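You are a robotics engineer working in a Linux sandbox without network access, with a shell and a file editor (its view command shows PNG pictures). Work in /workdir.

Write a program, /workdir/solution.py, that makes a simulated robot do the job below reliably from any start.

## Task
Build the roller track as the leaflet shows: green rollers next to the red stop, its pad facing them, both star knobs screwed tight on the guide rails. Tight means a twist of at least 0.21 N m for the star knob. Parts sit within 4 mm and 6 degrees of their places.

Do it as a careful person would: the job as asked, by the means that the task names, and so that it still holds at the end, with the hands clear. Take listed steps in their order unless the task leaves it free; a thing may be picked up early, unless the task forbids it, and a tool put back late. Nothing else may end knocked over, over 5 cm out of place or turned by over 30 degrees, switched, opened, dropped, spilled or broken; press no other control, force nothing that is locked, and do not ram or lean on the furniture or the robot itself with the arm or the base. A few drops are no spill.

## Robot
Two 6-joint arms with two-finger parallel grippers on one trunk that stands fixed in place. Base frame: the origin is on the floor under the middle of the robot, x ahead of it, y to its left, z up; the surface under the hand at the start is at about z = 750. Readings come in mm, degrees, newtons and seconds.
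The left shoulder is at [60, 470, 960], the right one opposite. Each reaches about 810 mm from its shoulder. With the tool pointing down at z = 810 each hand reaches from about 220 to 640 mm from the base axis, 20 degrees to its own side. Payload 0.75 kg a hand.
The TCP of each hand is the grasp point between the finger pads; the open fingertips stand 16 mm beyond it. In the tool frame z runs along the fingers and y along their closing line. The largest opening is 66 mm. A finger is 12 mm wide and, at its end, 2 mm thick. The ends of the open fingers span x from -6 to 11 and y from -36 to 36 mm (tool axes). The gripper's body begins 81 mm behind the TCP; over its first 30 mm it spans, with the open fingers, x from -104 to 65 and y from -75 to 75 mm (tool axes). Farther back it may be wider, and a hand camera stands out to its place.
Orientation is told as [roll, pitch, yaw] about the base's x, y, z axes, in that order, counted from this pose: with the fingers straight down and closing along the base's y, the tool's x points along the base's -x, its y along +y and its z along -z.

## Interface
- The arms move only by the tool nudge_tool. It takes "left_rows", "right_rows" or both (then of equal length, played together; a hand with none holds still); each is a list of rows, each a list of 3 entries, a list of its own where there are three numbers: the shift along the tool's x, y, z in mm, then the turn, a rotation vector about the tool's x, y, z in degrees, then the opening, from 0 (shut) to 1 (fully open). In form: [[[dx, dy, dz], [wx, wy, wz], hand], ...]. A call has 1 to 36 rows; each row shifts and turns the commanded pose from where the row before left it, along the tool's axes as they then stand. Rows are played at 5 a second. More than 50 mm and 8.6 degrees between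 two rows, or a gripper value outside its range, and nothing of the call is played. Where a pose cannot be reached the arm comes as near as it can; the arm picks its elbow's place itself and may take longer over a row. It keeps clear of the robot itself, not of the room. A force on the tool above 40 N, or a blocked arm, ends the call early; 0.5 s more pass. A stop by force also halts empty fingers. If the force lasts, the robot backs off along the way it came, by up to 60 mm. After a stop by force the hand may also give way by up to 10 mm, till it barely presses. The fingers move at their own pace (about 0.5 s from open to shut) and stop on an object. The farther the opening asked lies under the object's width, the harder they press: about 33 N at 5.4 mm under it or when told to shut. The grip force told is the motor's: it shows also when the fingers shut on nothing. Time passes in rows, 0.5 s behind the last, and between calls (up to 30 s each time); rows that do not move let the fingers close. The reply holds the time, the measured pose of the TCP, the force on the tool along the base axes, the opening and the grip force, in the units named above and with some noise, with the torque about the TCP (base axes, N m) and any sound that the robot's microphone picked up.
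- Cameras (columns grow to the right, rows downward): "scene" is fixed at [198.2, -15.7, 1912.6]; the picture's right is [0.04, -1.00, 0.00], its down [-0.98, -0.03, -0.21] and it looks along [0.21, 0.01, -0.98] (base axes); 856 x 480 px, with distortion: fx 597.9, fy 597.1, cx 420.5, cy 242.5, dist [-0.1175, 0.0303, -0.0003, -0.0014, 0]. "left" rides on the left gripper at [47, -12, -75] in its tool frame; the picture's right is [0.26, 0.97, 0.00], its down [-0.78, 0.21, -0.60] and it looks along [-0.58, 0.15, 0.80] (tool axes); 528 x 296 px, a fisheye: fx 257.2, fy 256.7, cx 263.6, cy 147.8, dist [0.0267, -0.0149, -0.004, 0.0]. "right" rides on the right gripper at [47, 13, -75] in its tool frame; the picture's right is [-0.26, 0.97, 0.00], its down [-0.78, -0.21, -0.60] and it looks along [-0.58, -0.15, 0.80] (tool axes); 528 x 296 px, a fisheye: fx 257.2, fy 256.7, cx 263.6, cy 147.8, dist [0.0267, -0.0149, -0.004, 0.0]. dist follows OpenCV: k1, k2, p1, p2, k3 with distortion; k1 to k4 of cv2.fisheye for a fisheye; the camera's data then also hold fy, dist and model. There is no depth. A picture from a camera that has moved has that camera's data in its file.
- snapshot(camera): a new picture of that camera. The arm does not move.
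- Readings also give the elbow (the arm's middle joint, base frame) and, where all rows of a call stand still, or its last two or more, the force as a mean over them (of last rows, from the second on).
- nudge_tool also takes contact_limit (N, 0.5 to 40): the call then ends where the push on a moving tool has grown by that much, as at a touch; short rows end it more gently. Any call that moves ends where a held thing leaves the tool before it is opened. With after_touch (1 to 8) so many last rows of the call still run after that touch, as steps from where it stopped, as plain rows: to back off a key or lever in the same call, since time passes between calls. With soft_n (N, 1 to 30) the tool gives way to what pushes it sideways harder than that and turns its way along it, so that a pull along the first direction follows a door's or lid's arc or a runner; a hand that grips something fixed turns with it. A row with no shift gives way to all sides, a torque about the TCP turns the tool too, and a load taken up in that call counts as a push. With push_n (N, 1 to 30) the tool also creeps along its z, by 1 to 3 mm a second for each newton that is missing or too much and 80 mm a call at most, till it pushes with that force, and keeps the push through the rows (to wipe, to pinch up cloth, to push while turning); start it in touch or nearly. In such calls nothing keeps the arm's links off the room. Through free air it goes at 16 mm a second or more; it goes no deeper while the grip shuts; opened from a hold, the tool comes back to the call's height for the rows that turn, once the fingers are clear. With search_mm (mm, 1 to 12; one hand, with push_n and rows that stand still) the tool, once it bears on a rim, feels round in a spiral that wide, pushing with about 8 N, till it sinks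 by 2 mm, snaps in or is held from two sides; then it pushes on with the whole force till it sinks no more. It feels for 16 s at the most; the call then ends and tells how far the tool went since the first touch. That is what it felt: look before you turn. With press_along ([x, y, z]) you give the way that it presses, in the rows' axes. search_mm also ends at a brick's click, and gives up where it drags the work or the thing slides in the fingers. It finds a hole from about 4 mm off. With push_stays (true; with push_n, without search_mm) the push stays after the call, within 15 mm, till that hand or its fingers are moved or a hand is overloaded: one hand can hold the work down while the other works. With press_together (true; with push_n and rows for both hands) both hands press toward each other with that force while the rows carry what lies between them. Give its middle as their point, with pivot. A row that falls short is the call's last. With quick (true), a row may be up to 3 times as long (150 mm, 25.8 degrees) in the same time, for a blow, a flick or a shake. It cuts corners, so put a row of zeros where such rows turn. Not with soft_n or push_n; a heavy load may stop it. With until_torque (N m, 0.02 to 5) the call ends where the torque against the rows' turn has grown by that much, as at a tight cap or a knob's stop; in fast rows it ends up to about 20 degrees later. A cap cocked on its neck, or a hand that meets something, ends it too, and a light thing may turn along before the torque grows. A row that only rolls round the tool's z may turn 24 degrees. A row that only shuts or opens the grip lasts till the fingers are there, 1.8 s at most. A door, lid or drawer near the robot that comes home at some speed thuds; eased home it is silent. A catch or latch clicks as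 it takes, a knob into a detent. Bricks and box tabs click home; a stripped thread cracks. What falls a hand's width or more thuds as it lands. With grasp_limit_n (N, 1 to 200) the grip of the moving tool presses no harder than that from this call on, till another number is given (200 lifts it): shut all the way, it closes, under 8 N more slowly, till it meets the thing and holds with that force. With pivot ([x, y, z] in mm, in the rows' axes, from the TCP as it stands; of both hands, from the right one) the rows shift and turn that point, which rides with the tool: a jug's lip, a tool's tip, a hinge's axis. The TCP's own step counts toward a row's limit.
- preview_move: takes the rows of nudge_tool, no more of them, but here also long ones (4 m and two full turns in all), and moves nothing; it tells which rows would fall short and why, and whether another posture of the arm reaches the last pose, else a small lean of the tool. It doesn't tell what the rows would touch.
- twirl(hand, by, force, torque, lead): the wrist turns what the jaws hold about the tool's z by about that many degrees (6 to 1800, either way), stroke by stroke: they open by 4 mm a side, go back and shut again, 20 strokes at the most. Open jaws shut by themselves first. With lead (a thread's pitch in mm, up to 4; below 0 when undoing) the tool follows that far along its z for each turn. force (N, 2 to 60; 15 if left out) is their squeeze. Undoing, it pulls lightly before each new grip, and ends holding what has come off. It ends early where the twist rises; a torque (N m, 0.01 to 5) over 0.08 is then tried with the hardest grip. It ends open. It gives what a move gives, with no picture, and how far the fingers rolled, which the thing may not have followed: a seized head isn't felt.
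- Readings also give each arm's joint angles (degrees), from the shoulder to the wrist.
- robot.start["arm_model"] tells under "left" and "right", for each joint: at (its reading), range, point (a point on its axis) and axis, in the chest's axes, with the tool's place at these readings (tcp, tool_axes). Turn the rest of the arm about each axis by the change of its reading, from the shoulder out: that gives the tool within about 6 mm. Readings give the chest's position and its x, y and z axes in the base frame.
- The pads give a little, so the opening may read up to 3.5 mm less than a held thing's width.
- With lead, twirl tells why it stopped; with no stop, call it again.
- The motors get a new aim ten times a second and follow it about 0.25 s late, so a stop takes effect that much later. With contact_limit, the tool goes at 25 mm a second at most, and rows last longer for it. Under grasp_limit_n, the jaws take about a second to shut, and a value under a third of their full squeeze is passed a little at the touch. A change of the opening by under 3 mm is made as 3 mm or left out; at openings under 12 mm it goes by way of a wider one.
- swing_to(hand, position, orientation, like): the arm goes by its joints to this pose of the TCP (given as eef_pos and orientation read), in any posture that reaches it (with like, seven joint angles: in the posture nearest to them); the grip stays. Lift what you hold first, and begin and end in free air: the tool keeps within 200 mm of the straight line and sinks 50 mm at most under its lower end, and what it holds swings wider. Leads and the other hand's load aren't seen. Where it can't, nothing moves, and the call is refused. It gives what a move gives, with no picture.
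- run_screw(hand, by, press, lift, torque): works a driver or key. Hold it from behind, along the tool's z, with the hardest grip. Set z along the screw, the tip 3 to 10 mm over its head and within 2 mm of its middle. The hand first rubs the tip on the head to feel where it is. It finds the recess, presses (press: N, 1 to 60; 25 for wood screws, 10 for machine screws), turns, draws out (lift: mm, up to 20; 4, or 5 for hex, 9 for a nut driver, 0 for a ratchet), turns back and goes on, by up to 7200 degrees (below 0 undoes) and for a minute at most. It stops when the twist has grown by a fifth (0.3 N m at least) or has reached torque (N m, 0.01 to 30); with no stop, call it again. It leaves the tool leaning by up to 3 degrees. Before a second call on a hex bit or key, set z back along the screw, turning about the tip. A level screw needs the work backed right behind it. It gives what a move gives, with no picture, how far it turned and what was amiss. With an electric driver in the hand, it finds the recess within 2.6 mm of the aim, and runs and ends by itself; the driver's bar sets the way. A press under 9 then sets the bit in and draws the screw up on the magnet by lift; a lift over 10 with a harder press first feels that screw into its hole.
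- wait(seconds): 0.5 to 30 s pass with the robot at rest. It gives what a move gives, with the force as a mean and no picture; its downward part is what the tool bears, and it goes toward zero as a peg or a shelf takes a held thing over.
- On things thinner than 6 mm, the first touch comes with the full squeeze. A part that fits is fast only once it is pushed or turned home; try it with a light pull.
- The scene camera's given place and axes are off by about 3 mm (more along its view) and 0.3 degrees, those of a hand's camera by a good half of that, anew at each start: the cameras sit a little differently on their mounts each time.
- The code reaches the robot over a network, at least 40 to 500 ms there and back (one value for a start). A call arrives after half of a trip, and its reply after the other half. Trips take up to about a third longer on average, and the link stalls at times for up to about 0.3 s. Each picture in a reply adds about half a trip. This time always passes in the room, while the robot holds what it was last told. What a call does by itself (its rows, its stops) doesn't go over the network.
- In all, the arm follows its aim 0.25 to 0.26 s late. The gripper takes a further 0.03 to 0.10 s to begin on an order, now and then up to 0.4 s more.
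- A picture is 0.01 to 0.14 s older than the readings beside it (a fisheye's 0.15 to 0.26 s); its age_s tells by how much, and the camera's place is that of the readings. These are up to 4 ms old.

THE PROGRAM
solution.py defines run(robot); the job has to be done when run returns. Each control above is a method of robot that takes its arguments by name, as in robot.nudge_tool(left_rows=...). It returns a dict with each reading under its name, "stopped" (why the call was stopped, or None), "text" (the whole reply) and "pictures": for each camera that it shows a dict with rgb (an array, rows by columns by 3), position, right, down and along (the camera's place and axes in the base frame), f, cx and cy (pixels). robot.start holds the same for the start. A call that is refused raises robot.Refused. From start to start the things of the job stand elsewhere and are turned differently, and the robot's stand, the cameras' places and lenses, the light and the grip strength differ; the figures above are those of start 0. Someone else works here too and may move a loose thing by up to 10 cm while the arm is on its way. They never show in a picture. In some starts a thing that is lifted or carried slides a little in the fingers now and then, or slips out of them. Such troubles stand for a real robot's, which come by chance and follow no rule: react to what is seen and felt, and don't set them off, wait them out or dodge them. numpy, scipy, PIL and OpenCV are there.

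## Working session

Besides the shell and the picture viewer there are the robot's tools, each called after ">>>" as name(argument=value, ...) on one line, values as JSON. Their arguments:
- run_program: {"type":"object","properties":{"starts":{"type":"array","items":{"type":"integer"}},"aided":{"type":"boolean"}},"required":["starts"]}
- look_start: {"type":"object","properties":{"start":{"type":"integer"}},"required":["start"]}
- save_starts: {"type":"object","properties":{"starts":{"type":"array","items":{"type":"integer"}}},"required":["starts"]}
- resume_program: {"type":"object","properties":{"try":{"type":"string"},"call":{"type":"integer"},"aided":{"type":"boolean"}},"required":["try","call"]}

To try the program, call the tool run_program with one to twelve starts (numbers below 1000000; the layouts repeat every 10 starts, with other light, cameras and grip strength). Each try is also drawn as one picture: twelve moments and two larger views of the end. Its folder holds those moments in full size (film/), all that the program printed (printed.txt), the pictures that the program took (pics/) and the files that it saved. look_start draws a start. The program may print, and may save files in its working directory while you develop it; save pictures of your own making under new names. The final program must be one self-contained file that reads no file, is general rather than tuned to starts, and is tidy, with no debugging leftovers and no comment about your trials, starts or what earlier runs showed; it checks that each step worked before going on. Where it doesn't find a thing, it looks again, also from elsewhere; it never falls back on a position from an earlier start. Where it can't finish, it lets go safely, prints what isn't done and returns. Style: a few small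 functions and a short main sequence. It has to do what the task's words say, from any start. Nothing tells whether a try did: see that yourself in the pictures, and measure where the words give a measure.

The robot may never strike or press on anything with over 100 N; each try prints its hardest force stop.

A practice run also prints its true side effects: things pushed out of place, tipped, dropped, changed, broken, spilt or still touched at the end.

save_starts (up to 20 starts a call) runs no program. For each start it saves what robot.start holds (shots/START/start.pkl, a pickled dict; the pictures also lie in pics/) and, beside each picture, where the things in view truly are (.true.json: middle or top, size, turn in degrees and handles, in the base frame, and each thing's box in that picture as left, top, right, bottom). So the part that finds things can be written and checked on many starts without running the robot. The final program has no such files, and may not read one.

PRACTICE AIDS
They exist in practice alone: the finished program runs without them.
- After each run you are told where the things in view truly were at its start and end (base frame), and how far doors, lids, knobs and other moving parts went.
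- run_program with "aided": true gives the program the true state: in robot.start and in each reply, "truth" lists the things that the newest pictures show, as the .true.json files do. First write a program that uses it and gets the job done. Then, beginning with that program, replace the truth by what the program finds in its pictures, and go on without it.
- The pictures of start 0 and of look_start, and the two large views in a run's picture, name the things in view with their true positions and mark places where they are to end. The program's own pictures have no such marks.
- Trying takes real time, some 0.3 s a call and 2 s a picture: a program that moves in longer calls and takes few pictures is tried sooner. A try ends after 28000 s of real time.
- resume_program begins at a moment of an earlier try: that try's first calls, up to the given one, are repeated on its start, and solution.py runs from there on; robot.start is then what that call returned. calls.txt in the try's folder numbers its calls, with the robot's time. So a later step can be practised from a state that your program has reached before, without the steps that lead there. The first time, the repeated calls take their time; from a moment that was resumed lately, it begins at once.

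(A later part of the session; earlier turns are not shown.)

```bash
cd /workdir; cat src/a_geometry.py src/c_parts.py src/e_kinematics.py src/g_room.py; cat dev/k1.py
```

```text
"""Builds the roller track: steel rollers, green rollers, end stop, guide rails, star knobs.

Lengths are in mm and angles in degrees; poses are 4 x 4 matrices.
"""
import copy
import functools
import itertools
from collections import namedtuple

import cv2
import numpy as np
from scipy.linalg import block_diag, eigh
from scipy.ndimage import distance_transform_edt
from scipy.sparse.csgraph import dijkstra
from scipy.spatial import ConvexHull
from scipy.spatial.distance import cdist
from scipy.spatial.transform import Rotation

# ---------------------------------------------------------------- geometry

X, Y, Z = np.eye(3)
DOWN = np.diag([-1.0, 1.0, -1.0])
norm = np.linalg.norm


def unit(v):
    return np.asarray(v, float) / (norm(v, axis=-1, keepdims=True) + 1e-12)


def rot(vector):
    return cv2.Rodrigues(np.radians(np.asarray(vector, float)))[0]


def rotvec(R):
    return np.degrees(Rotation.from_matrix(R).as_rotvec())


def pose(p=(0, 0, 0), R=np.eye(3)):
    T = np.eye(4)
    T[:3, :3], T[:3, 3] = R, p
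    return T


def turned(vector):
    return pose(R=rot(vector))


def inv(T):
    return pose(-T[:3, :3].T @ T[:3, 3], T[:3, :3].T)


def apply(T, points):
    return np.asarray(points, float) @ T[:3, :3].T + T[:3, 3]


def moved(T, shift, turn=(0, 0, 0)):
    """T shifted along the outer axes and turned about its own origin."""
    return pose(T[:3, 3] + shift, rot(turn) @ T[:3, :3])


def difference(A, B):
    """The shift and turn with which moved() takes B to A."""
    return np.r_[A[:3, 3] - B[:3, 3], rotvec(A[:3, :3] @ B[:3, :3].T)]


def between(A, B, share):
    d = difference(B, A) * share
    return moved(A, d[:3], d[3:])


def angle(a, b):
    return np.degrees(np.arccos(np.clip(unit(a) @ unit(b), -1, 1)))


def heading(v):
    return np.degrees(np.arctan2(v[1], v[0]))


def doubt(shift, turn, axes=np.eye(3)):
    """The covariance of a pose, from its spread along and about the given axes."""
    spread = np.kron(np.eye(2), axes) * (np.r_[shift * np.ones(3), turn * np.ones(3)] + 1e-3)
    return spread @ spread.T


def finger_shape(side):
    wedge = np.vstack([box((-1.15, 8.7), (0, 2), [16]), box([-26], (6.8, 25), [-53.4]), [18, 6.8, -43.4], [18.7, 23, -33.4]])
    root = pose([0, 0, -51.1], rot(3.2 * X))
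    bulge = apply(root, lathe([(9, 7.5), (9, 26.3)], (18.85, 0), 28)[:, [0, 2, 1]])
    plate = apply(root, box((-10, 19.4), (7.5, 26.3), (-30, -5)))
    return Shape([("dark", c * [1, side, 1]) for c in (wedge, bulge, plate)], step=0.6, creases=False)


TABLE, BOARD_TOP = 750.0, 762.0
WALL_TOP, STUD_TOP = 49.6, 81.6
NOTCHES, STOP_SLOT = [-150, -98, -46, 6, 58, 110], 156
STUD_X, PIN_X, RAIL_Y = -30, 120, 80


def frame_shape():
    solids = []
    cuts = [(-180, 0, 0)] + [(x, 6.3, 3.3) for x in NOTCHES] + [(STOP_SLOT, 9.5, 6.5), (180, 0, 0)]
    for s in (1, -1):
        ledge = (62.2 * s, 70 * s)
        solids.append(("blue", box((-179.6, 179.6), (70 * s, 97.6 * s), (0, WALL_TOP))))
        metal = [np.vstack([box((a + mouth_a, b - mouth_b), ledge, [WALL_TOP]),
                            box((a + gap_a, b - gap_b), ledge, (0, WALL_TOP - 3))])
                 for (a, mouth_a, gap_a), (b, mouth_b, gap_b) in zip(cuts, cuts[1:])]
        metal += [box((-170, 130), ledge, (0, 40)), box((130, 175), ledge, (0, 31))]
        metal += [lathe([(2.6, 49), (2.6, STUD_TOP)], (STUD_X, RAIL_Y * s), 12)]
        metal += [lathe([(2.9, 49), (2.9, 62), (1.5, 66)], (x, RAIL_Y * s), 12) for x in (-PIN_X, PIN_X)]
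        solids += [("steel", corners) for corners in metal]
    return Shape(solids + [("steel", box((-180, 180), (-62.2, 62.2), (0, 7.1)))], step=1.5)


def roller_shape(colour):
    solids = [(colour, lathe([(15, -57.3), (15, 57.3)], sides=32)), ("steel", lathe([(2.3, -68), (2.3, 68)], sides=12))]
    solids += [("dark", lathe([(15, 57.3 * s), (14.4, 58.6 * s), (13.2, 59.7 * s), (12, 60 * s)], sides=32)) for s in (1, -1)]
    return Shape([(c, corners[:, [2, 0, 1]]) for c, corners in solids])


def knob_shape():
    solids = [lathe([(9, -13), (9, 2)]), lathe([(14, 0), (14, 11.2), (6, 12.7)])]
    solids += [lathe([(3.7, -0.6), (4.8, 0.6), (4.8, 10.3), (3.7, 11.5)], 12.4 * rot(60 * k * Z)[:2, 0], 12) for k in range(6)]
    return Shape([("dark", corners) for corners in solids], step=0.7, spacing=2, creases=False)


def fittings_shape():
    """The pegs and strips on the board."""
    solids = [box((20, 120), (y - 8, y + 8), (0, 13)) for y in (-370, -400)]
    solids += [box((x - 6, x + 6), (y + 15 * side, y + 21 * side), (0, 13))
               for x in (-124, -36, 36, 124) for y in (265, 330, 395) for side in (1, -1)]
    return Shape([("wood", corners) for corners in solids], step=50)


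HAND_BODY = [((-26, 26), (-75, 75), (-112, -81)), ((-104, -26), (-25, 25), (-135, -81)),
             ((26, 65), (-24, 24), (-100, -72)), ((-34, 34), (-40, 40), (-240, -112))]
SHAPES = {
    "board": Shape([("wood", box((-180, 180), (-450, 450), (-12, 0)))], step=2, spacing=5),
    "fittings": fittings_shape(), "frame": frame_shape(), "knob": knob_shape(),
    "steel": roller_shape("mirror"), "green": roller_shape("green"),
    "stop": Shape([("red", box((-67.7, 67.7), (-5.9, 5.9), (-29.6, 29.6))), ("dark", box((-49.2, 49.2), (5, 13.9), (1, 24.8)))]),
    "rail": Shape([("yellow", box((-140, 140), (-15, 15), (-10, 10)))]
                  + [("dark", lathe([(3.5, -10.05), (3.5, 10.05)], (x, 0))) for x in (-PIN_X, STUD_X, PIN_X)]),
    "leaflet": Shape([("wood", np.vstack([box((190, 400), (-360, 360), [-12]), box((280, 400), (-360, 360), [260])]))], step=50),
    "trunk": Shape([("dark", box((0, 186), (-610, 610), (750, 835)))]
                   + [("dark", lathe([(75, 835), (75, 985)], (60, y), 8)) for y in (470, -470)], step=50),
    "finger+": finger_shape(1), "finger-": finger_shape(-1),
    "hand": Shape([("dark", box(*sides)) for sides in HAND_BODY], step=10),
    "link": Shape([("dark", lathe([(34, -30), (34, 320)], sides=8))], step=20),
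}
COUNTS = {"rail": 2, "stop": 1, "green": 2, "knob": 2, "steel": 4}
# The ways in which a part can lie: its turn, the height of its middle, and the turn about z after which it looks the same.
RESTS = {"steel": [(0 * X, 15, 180)], "green": [(0 * X, 15, 180)], "rail": [(0 * X, 10, 360), (90 * X, 15, 360)],
         "stop": [(0 * X, 30, 360), (90 * X, 6, 360), (-90 * X, 14, 360), (180 * X, 30, 360)],
         "knob": [(0 * X, 13, 60), (90 * X, 15, 360), (180 * X, 13, 60)]}


# ---------------------------------------------------------------- kinematics

UPPER_ARM, UPPER_BEND, FOREARM, HAND_LENGTH = 305.94, 11.31, 300.0, 200.0
JOINT_LOW = np.array([-175, -104, 11.5, -175, -105, -175])
JOINT_HIGH = np.array([175, 70, 178, 175, 126, 175])
STRAIGHT_ELBOW = 30.0


def about(axis, angles):
    K, a = np.cross(np.eye(3), axis), np.radians(angles)[..., None, None]
    return np.eye(3) + np.sin(a) * K + (1 - np.cos(a)) * (K @ K)


def joint_frames(shoulder, q):
    """A point and the axis of each joint, and the tool's pose."""
    base = rot(q[0] * Z)
    fore = base @ rot((q[1] + q[2]) * Y)
    rolled = fore @ rot(q[3] * Z)
    tool = rolled @ rot(q[4] * Y) @ rot(q[5] * Z)
    elbow = shoulder + UPPER_ARM * (base @ rot((q[1] + UPPER_BEND) * Y))[:, 2]
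    wrist = elbow + FOREARM * fore[:, 2]
    return (np.array([shoulder, shoulder, elbow, wrist, wrist, wrist]),
            np.array([Z, base[:, 1], base[:, 1], fore[:, 2], rolled[:, 1], tool[:, 2]]),
            pose(wrist + HAND_LENGTH * tool[:, 2], tool))


def forward(shoulder, q):
    return joint_frames(shoulder, q)[2]


def inverse(shoulder, T):
    """Joint angles for tool poses (any leading shape); out of reach the elbow comes out straight."""
    wrist = T[..., :3, 3] - HAND_LENGTH * T[..., :3, 2] - shoulder
    d = norm(wrist, axis=-1)
    turn, dip = np.degrees(np.arctan2(wrist[..., 1], wrist[..., 0])), np.degrees(np.arccos(wrist[..., 2] / d))
    a, b = (np.degrees(np.arccos(np.clip((near ** 2 + d * d - far ** 2) / (2 * near * d), -1, 1)))
            for near, far in ((UPPER_ARM, FOREARM), (FOREARM, UPPER_ARM)))
    M = about(Y, -dip - b) @ about(Z, -turn) @ T[..., :3, :3]
    hand = np.degrees([np.arctan2(M[..., 1, 2], M[..., 0, 2]), np.arccos(np.clip(M[..., 2, 2], -1, 1)),
                       np.arctan2(M[..., 2, 1], -M[..., 2, 0])])
    return np.stack([turn, dip - a - UPPER_BEND, a + b + UPPER_BEND, *hand], -1)


# ---------------------------------------------------------------- free room

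CELL, MAP_CORNER, MAP_SIZE = 2.0, np.array([60.0, -800.0]), (420, 800)
MAP_POINTS = np.stack(np.indices(MAP_SIZE), -1) * CELL + MAP_CORNER
FINGER_POINTS = np.vstack([box(xs, ys, [z]) for xs, ys, z in (
    ((-6, 2, 10), (0, 3), 16), ((-6, 2, 11), (0, 7), 6), ((-10, 2, 13), (2, 12), -8),
    ((-16, 0, 16), (4, 20), -25), ((-27, 0, 28), (7, 27), -50))])
BODY_POINTS = np.vstack([box(*(np.linspace(a, b, (b - a) // step + 2) for (a, b), step in zip(sides, (28, 28, 70))))
                         for sides in HAND_BODY])


def finger_points(opening):
    return np.concatenate([(FINGER_POINTS + opening / 2 * Y) * [1, side, 1] for side in (1, -1)], axis=-2)


def cells(points):
    return tuple(np.clip(np.round((points[..., k] - MAP_CORNER[k]) / CELL), 0, MAP_SIZE[k] - 1).astype(int) for k in (0, 1))


def height_map(things):
    """The top of these things over each cell of the table."""
    heights = np.full(MAP_SIZE, TABLE, np.float32)
    for thing in things:
        for (_, corners), planes in zip(thing.shape.solids, thing.shape.planes):
            patch = tuple(slice(k.min(), k.max() + 1) for k in cells(apply(thing.T, corners)))
            planes = planes @ inv(thing.T)
            upward = planes[:, 2] > 0
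            z = -(MAP_POINTS[patch] @ planes[:, :2].T + planes[:, 3]) / (planes[:, 2] + np.where(upward, 1e-6, -1e-6))
            top = z[..., upward].min(-1)
            heights[patch] = np.maximum(heights[patch], top * (top > z[..., ~upward].max(-1)))
    return heights


def grown(image, by):
    return cv2.dilate(image, cv2.getStructuringElement(cv2.MORPH_ELLIPSE, (2 * round(by / CELL) + 1,) * 2))


def strain(q):
    """How awkward postures are; infinite beyond what the arm does well."""
    room = np.minimum(q - [-100, -90, STRAIGHT_ELBOW + 7, -110, 14, -168], [100, 64, 168, 110, 121, 168] - q)
    return np.where(room.min(-1) > 0, np.exp(-abs(room) / 10) @ [1, 1, 3, 1, 1, 1], np.inf)


class Room:
    """Where a hand fits in among some things."""

    def __init__(self, things):
        self.heights = height_map(things)
        self.near, self.about, self.far = (grown(self.heights, by) for by in (2, 6, 16))

    def effort(self, arm, tools, openings=WIDE_OPEN):
        """How hard each tool pose is to take; infinite if it is out of reach or the hand would touch something."""
        efforts = strain(arm.joints(tools))
        able = np.isfinite(efforts)
        tools, fingers = tools[able], finger_points(np.broadcast_to(openings, able.shape)[able, None, None])

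        def above(points, heights):
            points = points @ tools[:, :3, :3].transpose(0, 2, 1) + tools[:, None, :3, 3]
            return np.min(points[..., 2] - heights[cells(points)], axis=1)

        tips, around, body = above(fingers, self.near), above(fingers, self.about), above(BODY_POINTS, self.far)
        cramp = np.exp(-abs(tips) / 1.5) * 2 + 0.7 * (around < 0) + 2 * np.exp(-abs(body) / 8)
        efforts[able] += np.where((tips > 0.8) & (body > 4), cramp, np.inf)
        return efforts


def tk(tag,a,b,seat):
    r=LOG[-1][2]; c=(a.T@a.load.T)[:3,3]; t=min((t for t in r.get('truth',[]) if a.part.kind in t['name']),key=lambda t:norm(t['centre']-c)); f=[t['centre'] for t in r.get('truth',[]) if 'frame' in t['name']]
    note(tag,r['clock'],difference(a.T@a.load.T,b.frame.T@seat),'F',r[a.hand+'_force'],r[a.hand+'_ft_torque'][2],r[a.hand+'_opening'],t['centre'],t['yaw'],t['tilt'],f,[l for l in r['text'].split('\n') if not l.startswith(('left','right','chest','clock'))])
def probe(b,a,seat):
    e=ENTRY[a.part.kind]; hover(b,a,moved(seat,(e+4)*Z)); S=b.frame.T@seat
    for off in ((0,0),(2,0),(-2,0),(0,2),(0,-2),(3.5,0),(0,3.5)):
        T=moved(S,(*off,0)); a.settle(holding(a,T,e+4),within=0.6); tk(f'at {off}',a,b,seat); a.line(holding(a,T,e-4),2,force=-2*Z); tk('   down',a,b,seat)
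        if off!=(0,3.5): a.line(moved(a.T,8*Z),4)
    a.call('nudge_tool',**{a.hand+'_rows':a.still(2)},push_n=8,search_mm=5,press_along=(a.T[:3,:3].T@-Z).tolist()); tk('search',a,b,seat)
    a.aim=a.q+lag(a.q,0); a.play(a.still(2)); tk('after',a,b,seat)
def thread_on(b,a,seat):
    probe(b,a,seat); a.line(holding(a,b.frame.T@seat),3,force=-4*Z); tk('home',a,b,seat); return True
def screw_on(b,a,seat):
    probe(b,a,seat)
    for by in (360,1080,1800,1800):
        r=a.call('twirl',hand=a.hand,by=by,force=15,torque=0.3,lead=1.25); tk('twirl',a,b,seat)
        if r['stopped']: break
    raise KeyError
def run(robot):
    b=Bench(robot); b.survey(); NOTES.clear(); st=steps(b)
    for kind,seat in (st[7],st[10]):
        for _ in range(3):
            try: part,legs=choose(b,kind,seat); carry(b,part,legs,b.frame); break
            except Snag as e: note('SNAG',e); recover(b,e)
```

```bash
cd /workdir; for s in 25 35 45; do echo == $s; awk '$1>=108' runs/014_start$s/notes.txt | grep -v -E "load|look" | cut -c1-330 | tail -14; done
```

```text
== 25
  File "solution.py", line 1540, in run
    try: part,legs=choose(b,kind,seat); carry(b,part,legs,b.frame); break
                                        ~~~~~^^^^^^^^^^^^^^^^^^^^^
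  File "solution.py", line 1325, in carry
    return put(bench, leg.arm, base, seat)
  File "solution.py", line 1302, in put
    elif not any(method(bench, arm, seat) for _ in range(4)):
             ~~~^^^^^^^^^^^^^^^^^^^^^^^^^^^^^^^^^^^^^^^^^^^^
  File "solution.py", line 1302, in <genexpr>
    elif not any(method(bench, arm, seat) for _ in range(4)):
                 ~~~~~~^^^^^^^^^^^^^^^^^^
  File "solution.py", line 1535, in screw_on
    raise KeyError
KeyError
== 35
  File "solution.py", line 1540, in run
    try: part,legs=choose(b,kind,seat); carry(b,part,legs,b.frame); break
                                        ~~~~~^^^^^^^^^^^^^^^^^^^^^
  File "solution.py", line 1325, in carry
    return put(bench, leg.arm, base, seat)
  File "solution.py", line 1302, in put
    elif not any(method(bench, arm, seat) for _ in range(4)):
             ~~~^^^^^^^^^^^^^^^^^^^^^^^^^^^^^^^^^^^^^^^^^^^^
  File "solution.py", line 1302, in <genexpr>
    elif not any(method(bench, arm, seat) for _ in range(4)):
                 ~~~~~~^^^^^^^^^^^^^^^^^^
  File "solution.py", line 1535, in screw_on
    raise KeyError
KeyError
== 45
  File "solution.py", line 1540, in run
    try: part,legs=choose(b,kind,seat); carry(b,part,legs,b.frame); break
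                                        ~~~~~^^^^^^^^^^^^^^^^^^^^^
  File "solution.py", line 1325, in carry
    return put(bench, leg.arm, base, seat)
  File "solution.py", line 1302, in put
    elif not any(method(bench, arm, seat) for _ in range(4)):
             ~~~^^^^^^^^^^^^^^^^^^^^^^^^^^^^^^^^^^^^^^^^^^^^
  File "solution.py", line 1302, in <genexpr>
    elif not any(method(bench, arm, seat) for _ in range(4)):
                 ~~~~~~^^^^^^^^^^^^^^^^^^
  File "solution.py", line 1535, in screw_on
    raise KeyError
KeyError
```

```bash
cd /workdir; for s in 25 35 45; do echo == $s; grep -E "^[0-9]+ (at \(|   down|search|after|home)" runs/014_start$s/notes.txt | tail -16 | cut -c1-300; done
```

```text
== 25
110 at (0, 0) 233.80 [ 0.5 1.7 15.5 0.4 -0.1 -0. ] F [0.4, 1.3, 2.3] 0.03 32.00 [345.0, 12.0, 860.0] -121.00 1 [[425.0, -20.0, 803.0]] []
111    down 236.00 [-0.4 -0.6 6.4 -0.2 -0.2 0.1] F [-0.5, -1.7, 4.9] 0.01 32.00 [345.0, 10.0, 851.0] -120.00 0 [[425.0, -20.0, 803.0]] []
116 at (2, 0) 242.30 [ 3.4 -0.3 15.2 0.1 -0.4 -0. ] F [-5.5, -9.8, -1.9] -0.02 32.00 [348.0, 10.0, 860.0] -120.00 1 [[423.0, -21.0, 803.0]] []
117    down 244.50 [ 3.7 1.6 12.4 0.7 -0.3 -0.1] F [0.5, 0.5, 10.2] -0.01 32.00 [348.0, 12.0, 857.0] -121.00 1 [[423.0, -21.0, 803.0]] []
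122 at (-2, 0) 250.70 [-1.5 -0.2 16. 0.1 0.1 -0. ] F [0.2, 0.1, 2.1] 0.01 32.00 [343.0, 10.0, 861.0] -120.00 1 [[423.0, -21.0, 803.0]] []
123    down 253.10 [-1.3 0.5 12.3 0.4 -0.1 -0. ] F [6.0, 11.6, 17.0] 0.01 32.00 [343.0, 10.0, 857.0] -120.00 1 [[423.0, -21.0, 803.0]] []
128 at (0, 2) 259.30 [-1. 0.7 13.8 -0.3 0.2 0.1] F [13.5, 23.3, -1.9] -0.02 32.00 [344.0, 11.0, 858.0] -120.00 1 [[423.0, -21.0, 803.0]] []
129    down 261.20 [ 0.8 3.3 12.6 0.1 -0.1 0.2] F [-10.4, -17.0, 8.1] -0.04 32.00 [345.0, 13.0, 857.0] -120.00 1 [[423.0, -21.0, 803.0]] []
134 at (0, -2) 267.40 [ 0. -1.3 17.1 0.3 0.2 0.2] F [2.5, 4.5, 4.3] -0.01 32.00 [345.0, 9.0, 862.0] -120.00 1 [[423.0, -21.0, 803.0]] []
135    down 269.80 [ 0.9 -1.9 12.3 -0.1 -0.4 0.1] F [-4.1, -6.3, 12.3] 0.01 32.00 [345.0, 8.0, 857.0] -120.00 1 [[423.0, -21.0, 803.0]] []
140 at (3.5, 0) 276.00 [ 4.3 0.3 16. 0. -0.2 0.3] F [4.5, 8.7, -6.9] -0.02 32.00 [349.0, 10.0, 860.0] -120.00 1 [[423.0, -21.0, 803.0]] []
141    down 278.40 [ 3.7 0.7 12.5 0.1 -0.3 -0.1] F [-6.5, -11.2, 8.1] 0.06 32.00 [348.0, 11.0, 857.0] -121.00 1 [[423.0, -21.0, 803.0]] []
146 at (0, 3.5) 284.60 [-1. 3.8 13.6 -0.1 0.2 -0.2] F [12.2, 21.6, -1.5] -0.02 32.00 [344.0, 14.0, 858.0] -121.00 1 [[423.0, -21.0, 803.0]] []
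147    down 286.60 [-0.7 3.4 12.2 0.3 -0.2 0.4] F [4.6, 10.9, 14.2] -0.08 32.00 [344.0, 13.0, 857.0] -120.00 1 [[423.0, -21.0, 803.0]] []
148 search 298.90 [-11.5 16.4 0.6 -0.1 -0.6 0.7] F [-4.9, -8.7, -1.3] 0.00 32.00 [333.0, 27.0, 845.0] -120.00 1 [[423.0, -21.0, 803.0]] ['the right tool went since the first touch: [-10.9, 13.1, -11.9]', 'stopped in row 2 (right hand): it sank and bears again, or is held from two sides; the commande
149 after 300.10 [-11.5 16.4 0.7 -0.1 -0.6 0.7] F [-4.8, -7.8, -1.2] 0.01 32.00 [333.0, 27.0, 845.0] -120.00 1 [[423.0, -21.0, 803.0]] []
== 35
113 at (0, 0) 215.20 [-0.6 0.1 16. 0. 0. 0.1] F [8.4, 15.9, -5.2] -0.01 31.20 [345.0, 10.0, 861.0] -59.00 1 [[425.0, -20.0, 803.0]] []
114    down 217.60 [-0.3 -0.4 9.6 0.3 -0.1 -0.2] F [0.9, 0.6, 3.5] -0.01 31.20 [345.0, 9.0, 854.0] -59.00 1 [[425.0, -20.0, 803.0]] []
119 at (2, 0) 223.40 [ 2.9 -0.1 17.8 0. -0.1 -0.1] F [-4.1, -7.9, -5.8] 0.01 31.20 [348.0, 10.0, 862.0] -59.00 1 [[425.0, -20.0, 803.0]] []
120    down 225.80 [ 3.3 -0. 12.3 0.2 -0.2 -0. ] F [8.3, 12.3, 15.2] -0.04 30.70 [350.0, 8.0, 857.0] -51.00 1 [[425.0, -20.0, 803.0]] []
125 at (-2, 0) 231.60 [-4. 1.6 15. 0.1 0.5 0.1] F [7.3, 13.2, -3.9] -0.02 30.70 [343.0, 10.0, 860.0] -51.00 1 [[425.0, -20.0, 803.0]] []
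126    down 233.80 [-2.1 1.2 6.4 0.1 -0.2 -0. ] F [9.3, 15.1, 9.5] -0.01 31.00 [345.0, 10.0, 851.0] -51.00 0 [[425.0, -20.0, 803.0]] []
131 at (0, 2) 239.60 [-0.6 2.8 15.6 0.1 0.1 0. ] F [11.0, 18.3, -3.4] 0.07 31.00 [346.0, 11.0, 860.0] -51.00 1 [[424.0, -21.0, 803.0]] []
132    down 241.80 [-0.5 3.2 12.5 0.3 -0.3 0.1] F [-4.0, -4.2, 10.3] 0.03 30.70 [346.0, 11.0, 857.0] -51.00 0 [[424.0, -21.0, 803.0]] []
137 at (0, -2) 247.80 [ 1.9 -2.3 16.5 -0.1 -0.3 -0.2] F [2.4, 4.1, -4.7] 0.00 30.70 [349.0, 6.0, 861.0] -51.00 0 [[424.0, -21.0, 803.0]] []
138    down 250.10 [ 0.4 -0.9 12.4 0.5 -0.3 0.1] F [2.8, 4.3, 10.9] -0.02 30.70 [347.0, 7.0, 857.0] -50.00 1 [[424.0, -21.0, 803.0]] []
143 at (3.5, 0) 256.00 [ 4.6 -0.4 16.2 -0.1 -0.3 0.1] F [9.5, 17.3, -2.6] -0.02 30.70 [352.0, 8.0, 860.0] -51.00 0 [[424.0, -21.0, 803.0]] []
144    down 258.30 [ 4. 0.8 12.6 0.6 0.1 -0.1] F [-6.3, -11.1, 8.0] 0.00 30.70 [351.0, 9.0, 857.0] -51.00 1 [[424.0, -21.0, 803.0]] []
149 at (0, 3.5) 264.20 [ 1. 4.2 15.3 0.3 -0.3 -0. ] F [14.3, 24.0, -1.9] 0.00 30.70 [348.0, 13.0, 860.0] -51.00 1 [[424.0, -21.0, 803.0]] []
150    down 266.30 [ 0.3 2.8 12.4 0.2 -0.1 -0.2] F [2.5, 3.3, 12.3] 0.00 30.70 [347.0, 11.0, 857.0] -51.00 0 [[424.0, -21.0, 803.0]] []
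151 search 283.20 [-0.2 -1.5 12.4 0. -0.1 -0.6] F [-9.3, -18.2, 12.6] -0.01 31.00 [346.0, 7.0, 857.0] -51.00 0 [[424.0, -21.0, 803.0]] ['the right tool went since the first touch: [-0.4, -4.4, 0.0]']
152 after 284.40 [ 0.2 -0.9 12.4 0.1 -0.2 -0.6] F [-7.4, -17.2, 12.5] -0.01 30.70 [347.0, 7.0, 857.0] -51.00 0 [[424.0, -21.0, 803.0]] []
== 45
112 at (0, 0) 212.50 [ 0.5 0.4 16.3 0. -0.1 0. ] F [4.1, 5.2, 3.0] -0.02 31.50 [345.0, 10.0, 860.0] -179.00 2 [[425.0, -20.0, 803.0]] []
113    down 214.70 [ 0.2 -0.1 6.6 0. -0.1 -0.1] F [6.6, 9.9, 8.5] 0.01 31.50 [345.0, 10.0, 851.0] -179.00 0 [[425.0, -20.0, 803.0]] []
115 at (2, 0) 217.00 [ 1.9 -0.1 17. 0. 0.1 -0.2] F [-5.4, -9.3, 1.1] -0.02 31.50 [347.0, 10.0, 861.0] -179.00 0 [[424.0, -21.0, 803.0]] []
116    down 219.30 [ 2.7 0.6 12.9 0.4 -0.3 0.3] F [-4.7, -7.5, 10.3] 0.00 31.50 [347.0, 11.0, 857.0] -179.00 1 [[424.0, -21.0, 803.0]] []
121 at (-2, 0) 224.80 [-0.7 -0.1 15.9 -0.2 -0.1 0.1] F [8.7, 15.6, -2.5] 0.00 31.50 [344.0, 10.0, 860.0] -179.00 0 [[424.0, -21.0, 803.0]] []
122    down 226.90 [-1.3 -1.6 6.8 -0.1 0. -0.5] F [-2.6, -6.9, 6.2] 0.08 31.50 [343.0, 8.0, 851.0] -180.00 0 [[424.0, -21.0, 803.0]] []
125 at (0, 2) 230.30 [-0.1 1.8 15.3 -0.1 0. 0. ] F [8.9, 16.0, 0.5] -0.02 31.50 [345.0, 12.0, 859.0] -179.00 0 [[424.0, -21.0, 803.0]] []
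126    down 232.30 [ 0. 2. 12.7 0.3 -0. -0.1] F [-6.1, -10.6, 10.4] 0.00 31.50 [344.0, 12.0, 857.0] -179.00 0 [[424.0, -21.0, 803.0]] []
131 at (0, -2) 238.00 [-0.9 -2.4 15.4 -0. -0. 0. ] F [-8.3, -15.3, -1.9] -0.05 31.50 [344.0, 7.0, 859.0] -179.00 0 [[424.0, -21.0, 803.0]] []
132    down 240.00 [ 0.4 -0.8 12.8 0.2 -0. 0.4] F [-9.6, -15.9, 6.9] -0.02 31.50 [345.0, 9.0, 857.0] -179.00 0 [[424.0, -21.0, 803.0]] []
137 at (3.5, 0) 245.50 [ 3.6 -0.6 14.8 -0.1 0.1 0. ] F [0.9, 0.4, -6.7] -0.04 31.50 [349.0, 9.0, 859.0] -179.00 0 [[424.0, -21.0, 803.0]] []
138    down 247.50 [ 4.1 -0. 12.8 0.1 -0.4 0. ] F [-6.6, -12.0, 8.1] 0.03 31.50 [349.0, 10.0, 857.0] -179.00 1 [[424.0, -21.0, 803.0]] []
143 at (0, 3.5) 253.00 [-0.5 2.9 14.7 0. 0.1 -0.1] F [9.6, 16.9, -3.6] 0.01 31.50 [345.0, 13.0, 859.0] -179.00 0 [[424.0, -21.0, 803.0]] []
144    down 255.10 [ 1.5 3. 12.9 0.2 -0.5 -0.1] F [-5.0, -9.2, 8.9] 0.02 31.50 [346.0, 13.0, 857.0] -179.00 1 [[424.0, -21.0, 803.0]] []
145 search 263.70 [ 2.4 8.9 0.9 0.3 -0.7 0.1] F [-2.4, -4.7, -0.2] 0.02 31.50 [347.0, 19.0, 845.0] -179.00 1 [[424.0, -21.0, 803.0]] ['the right tool went since the first touch: [0.8, 5.7, -11.9]', 'stopped in row 2 (right hand): it sank and bears again, or is held from two sides; the commanded pose
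146 after 264.80 [ 2.6 8.9 1. 0.3 -0.7 0.1] F [-1.7, -3.3, -1.2] 0.02 31.50 [347.0, 19.0, 845.0] -179.00 1 [[424.0, -21.0, 803.0]] []
```

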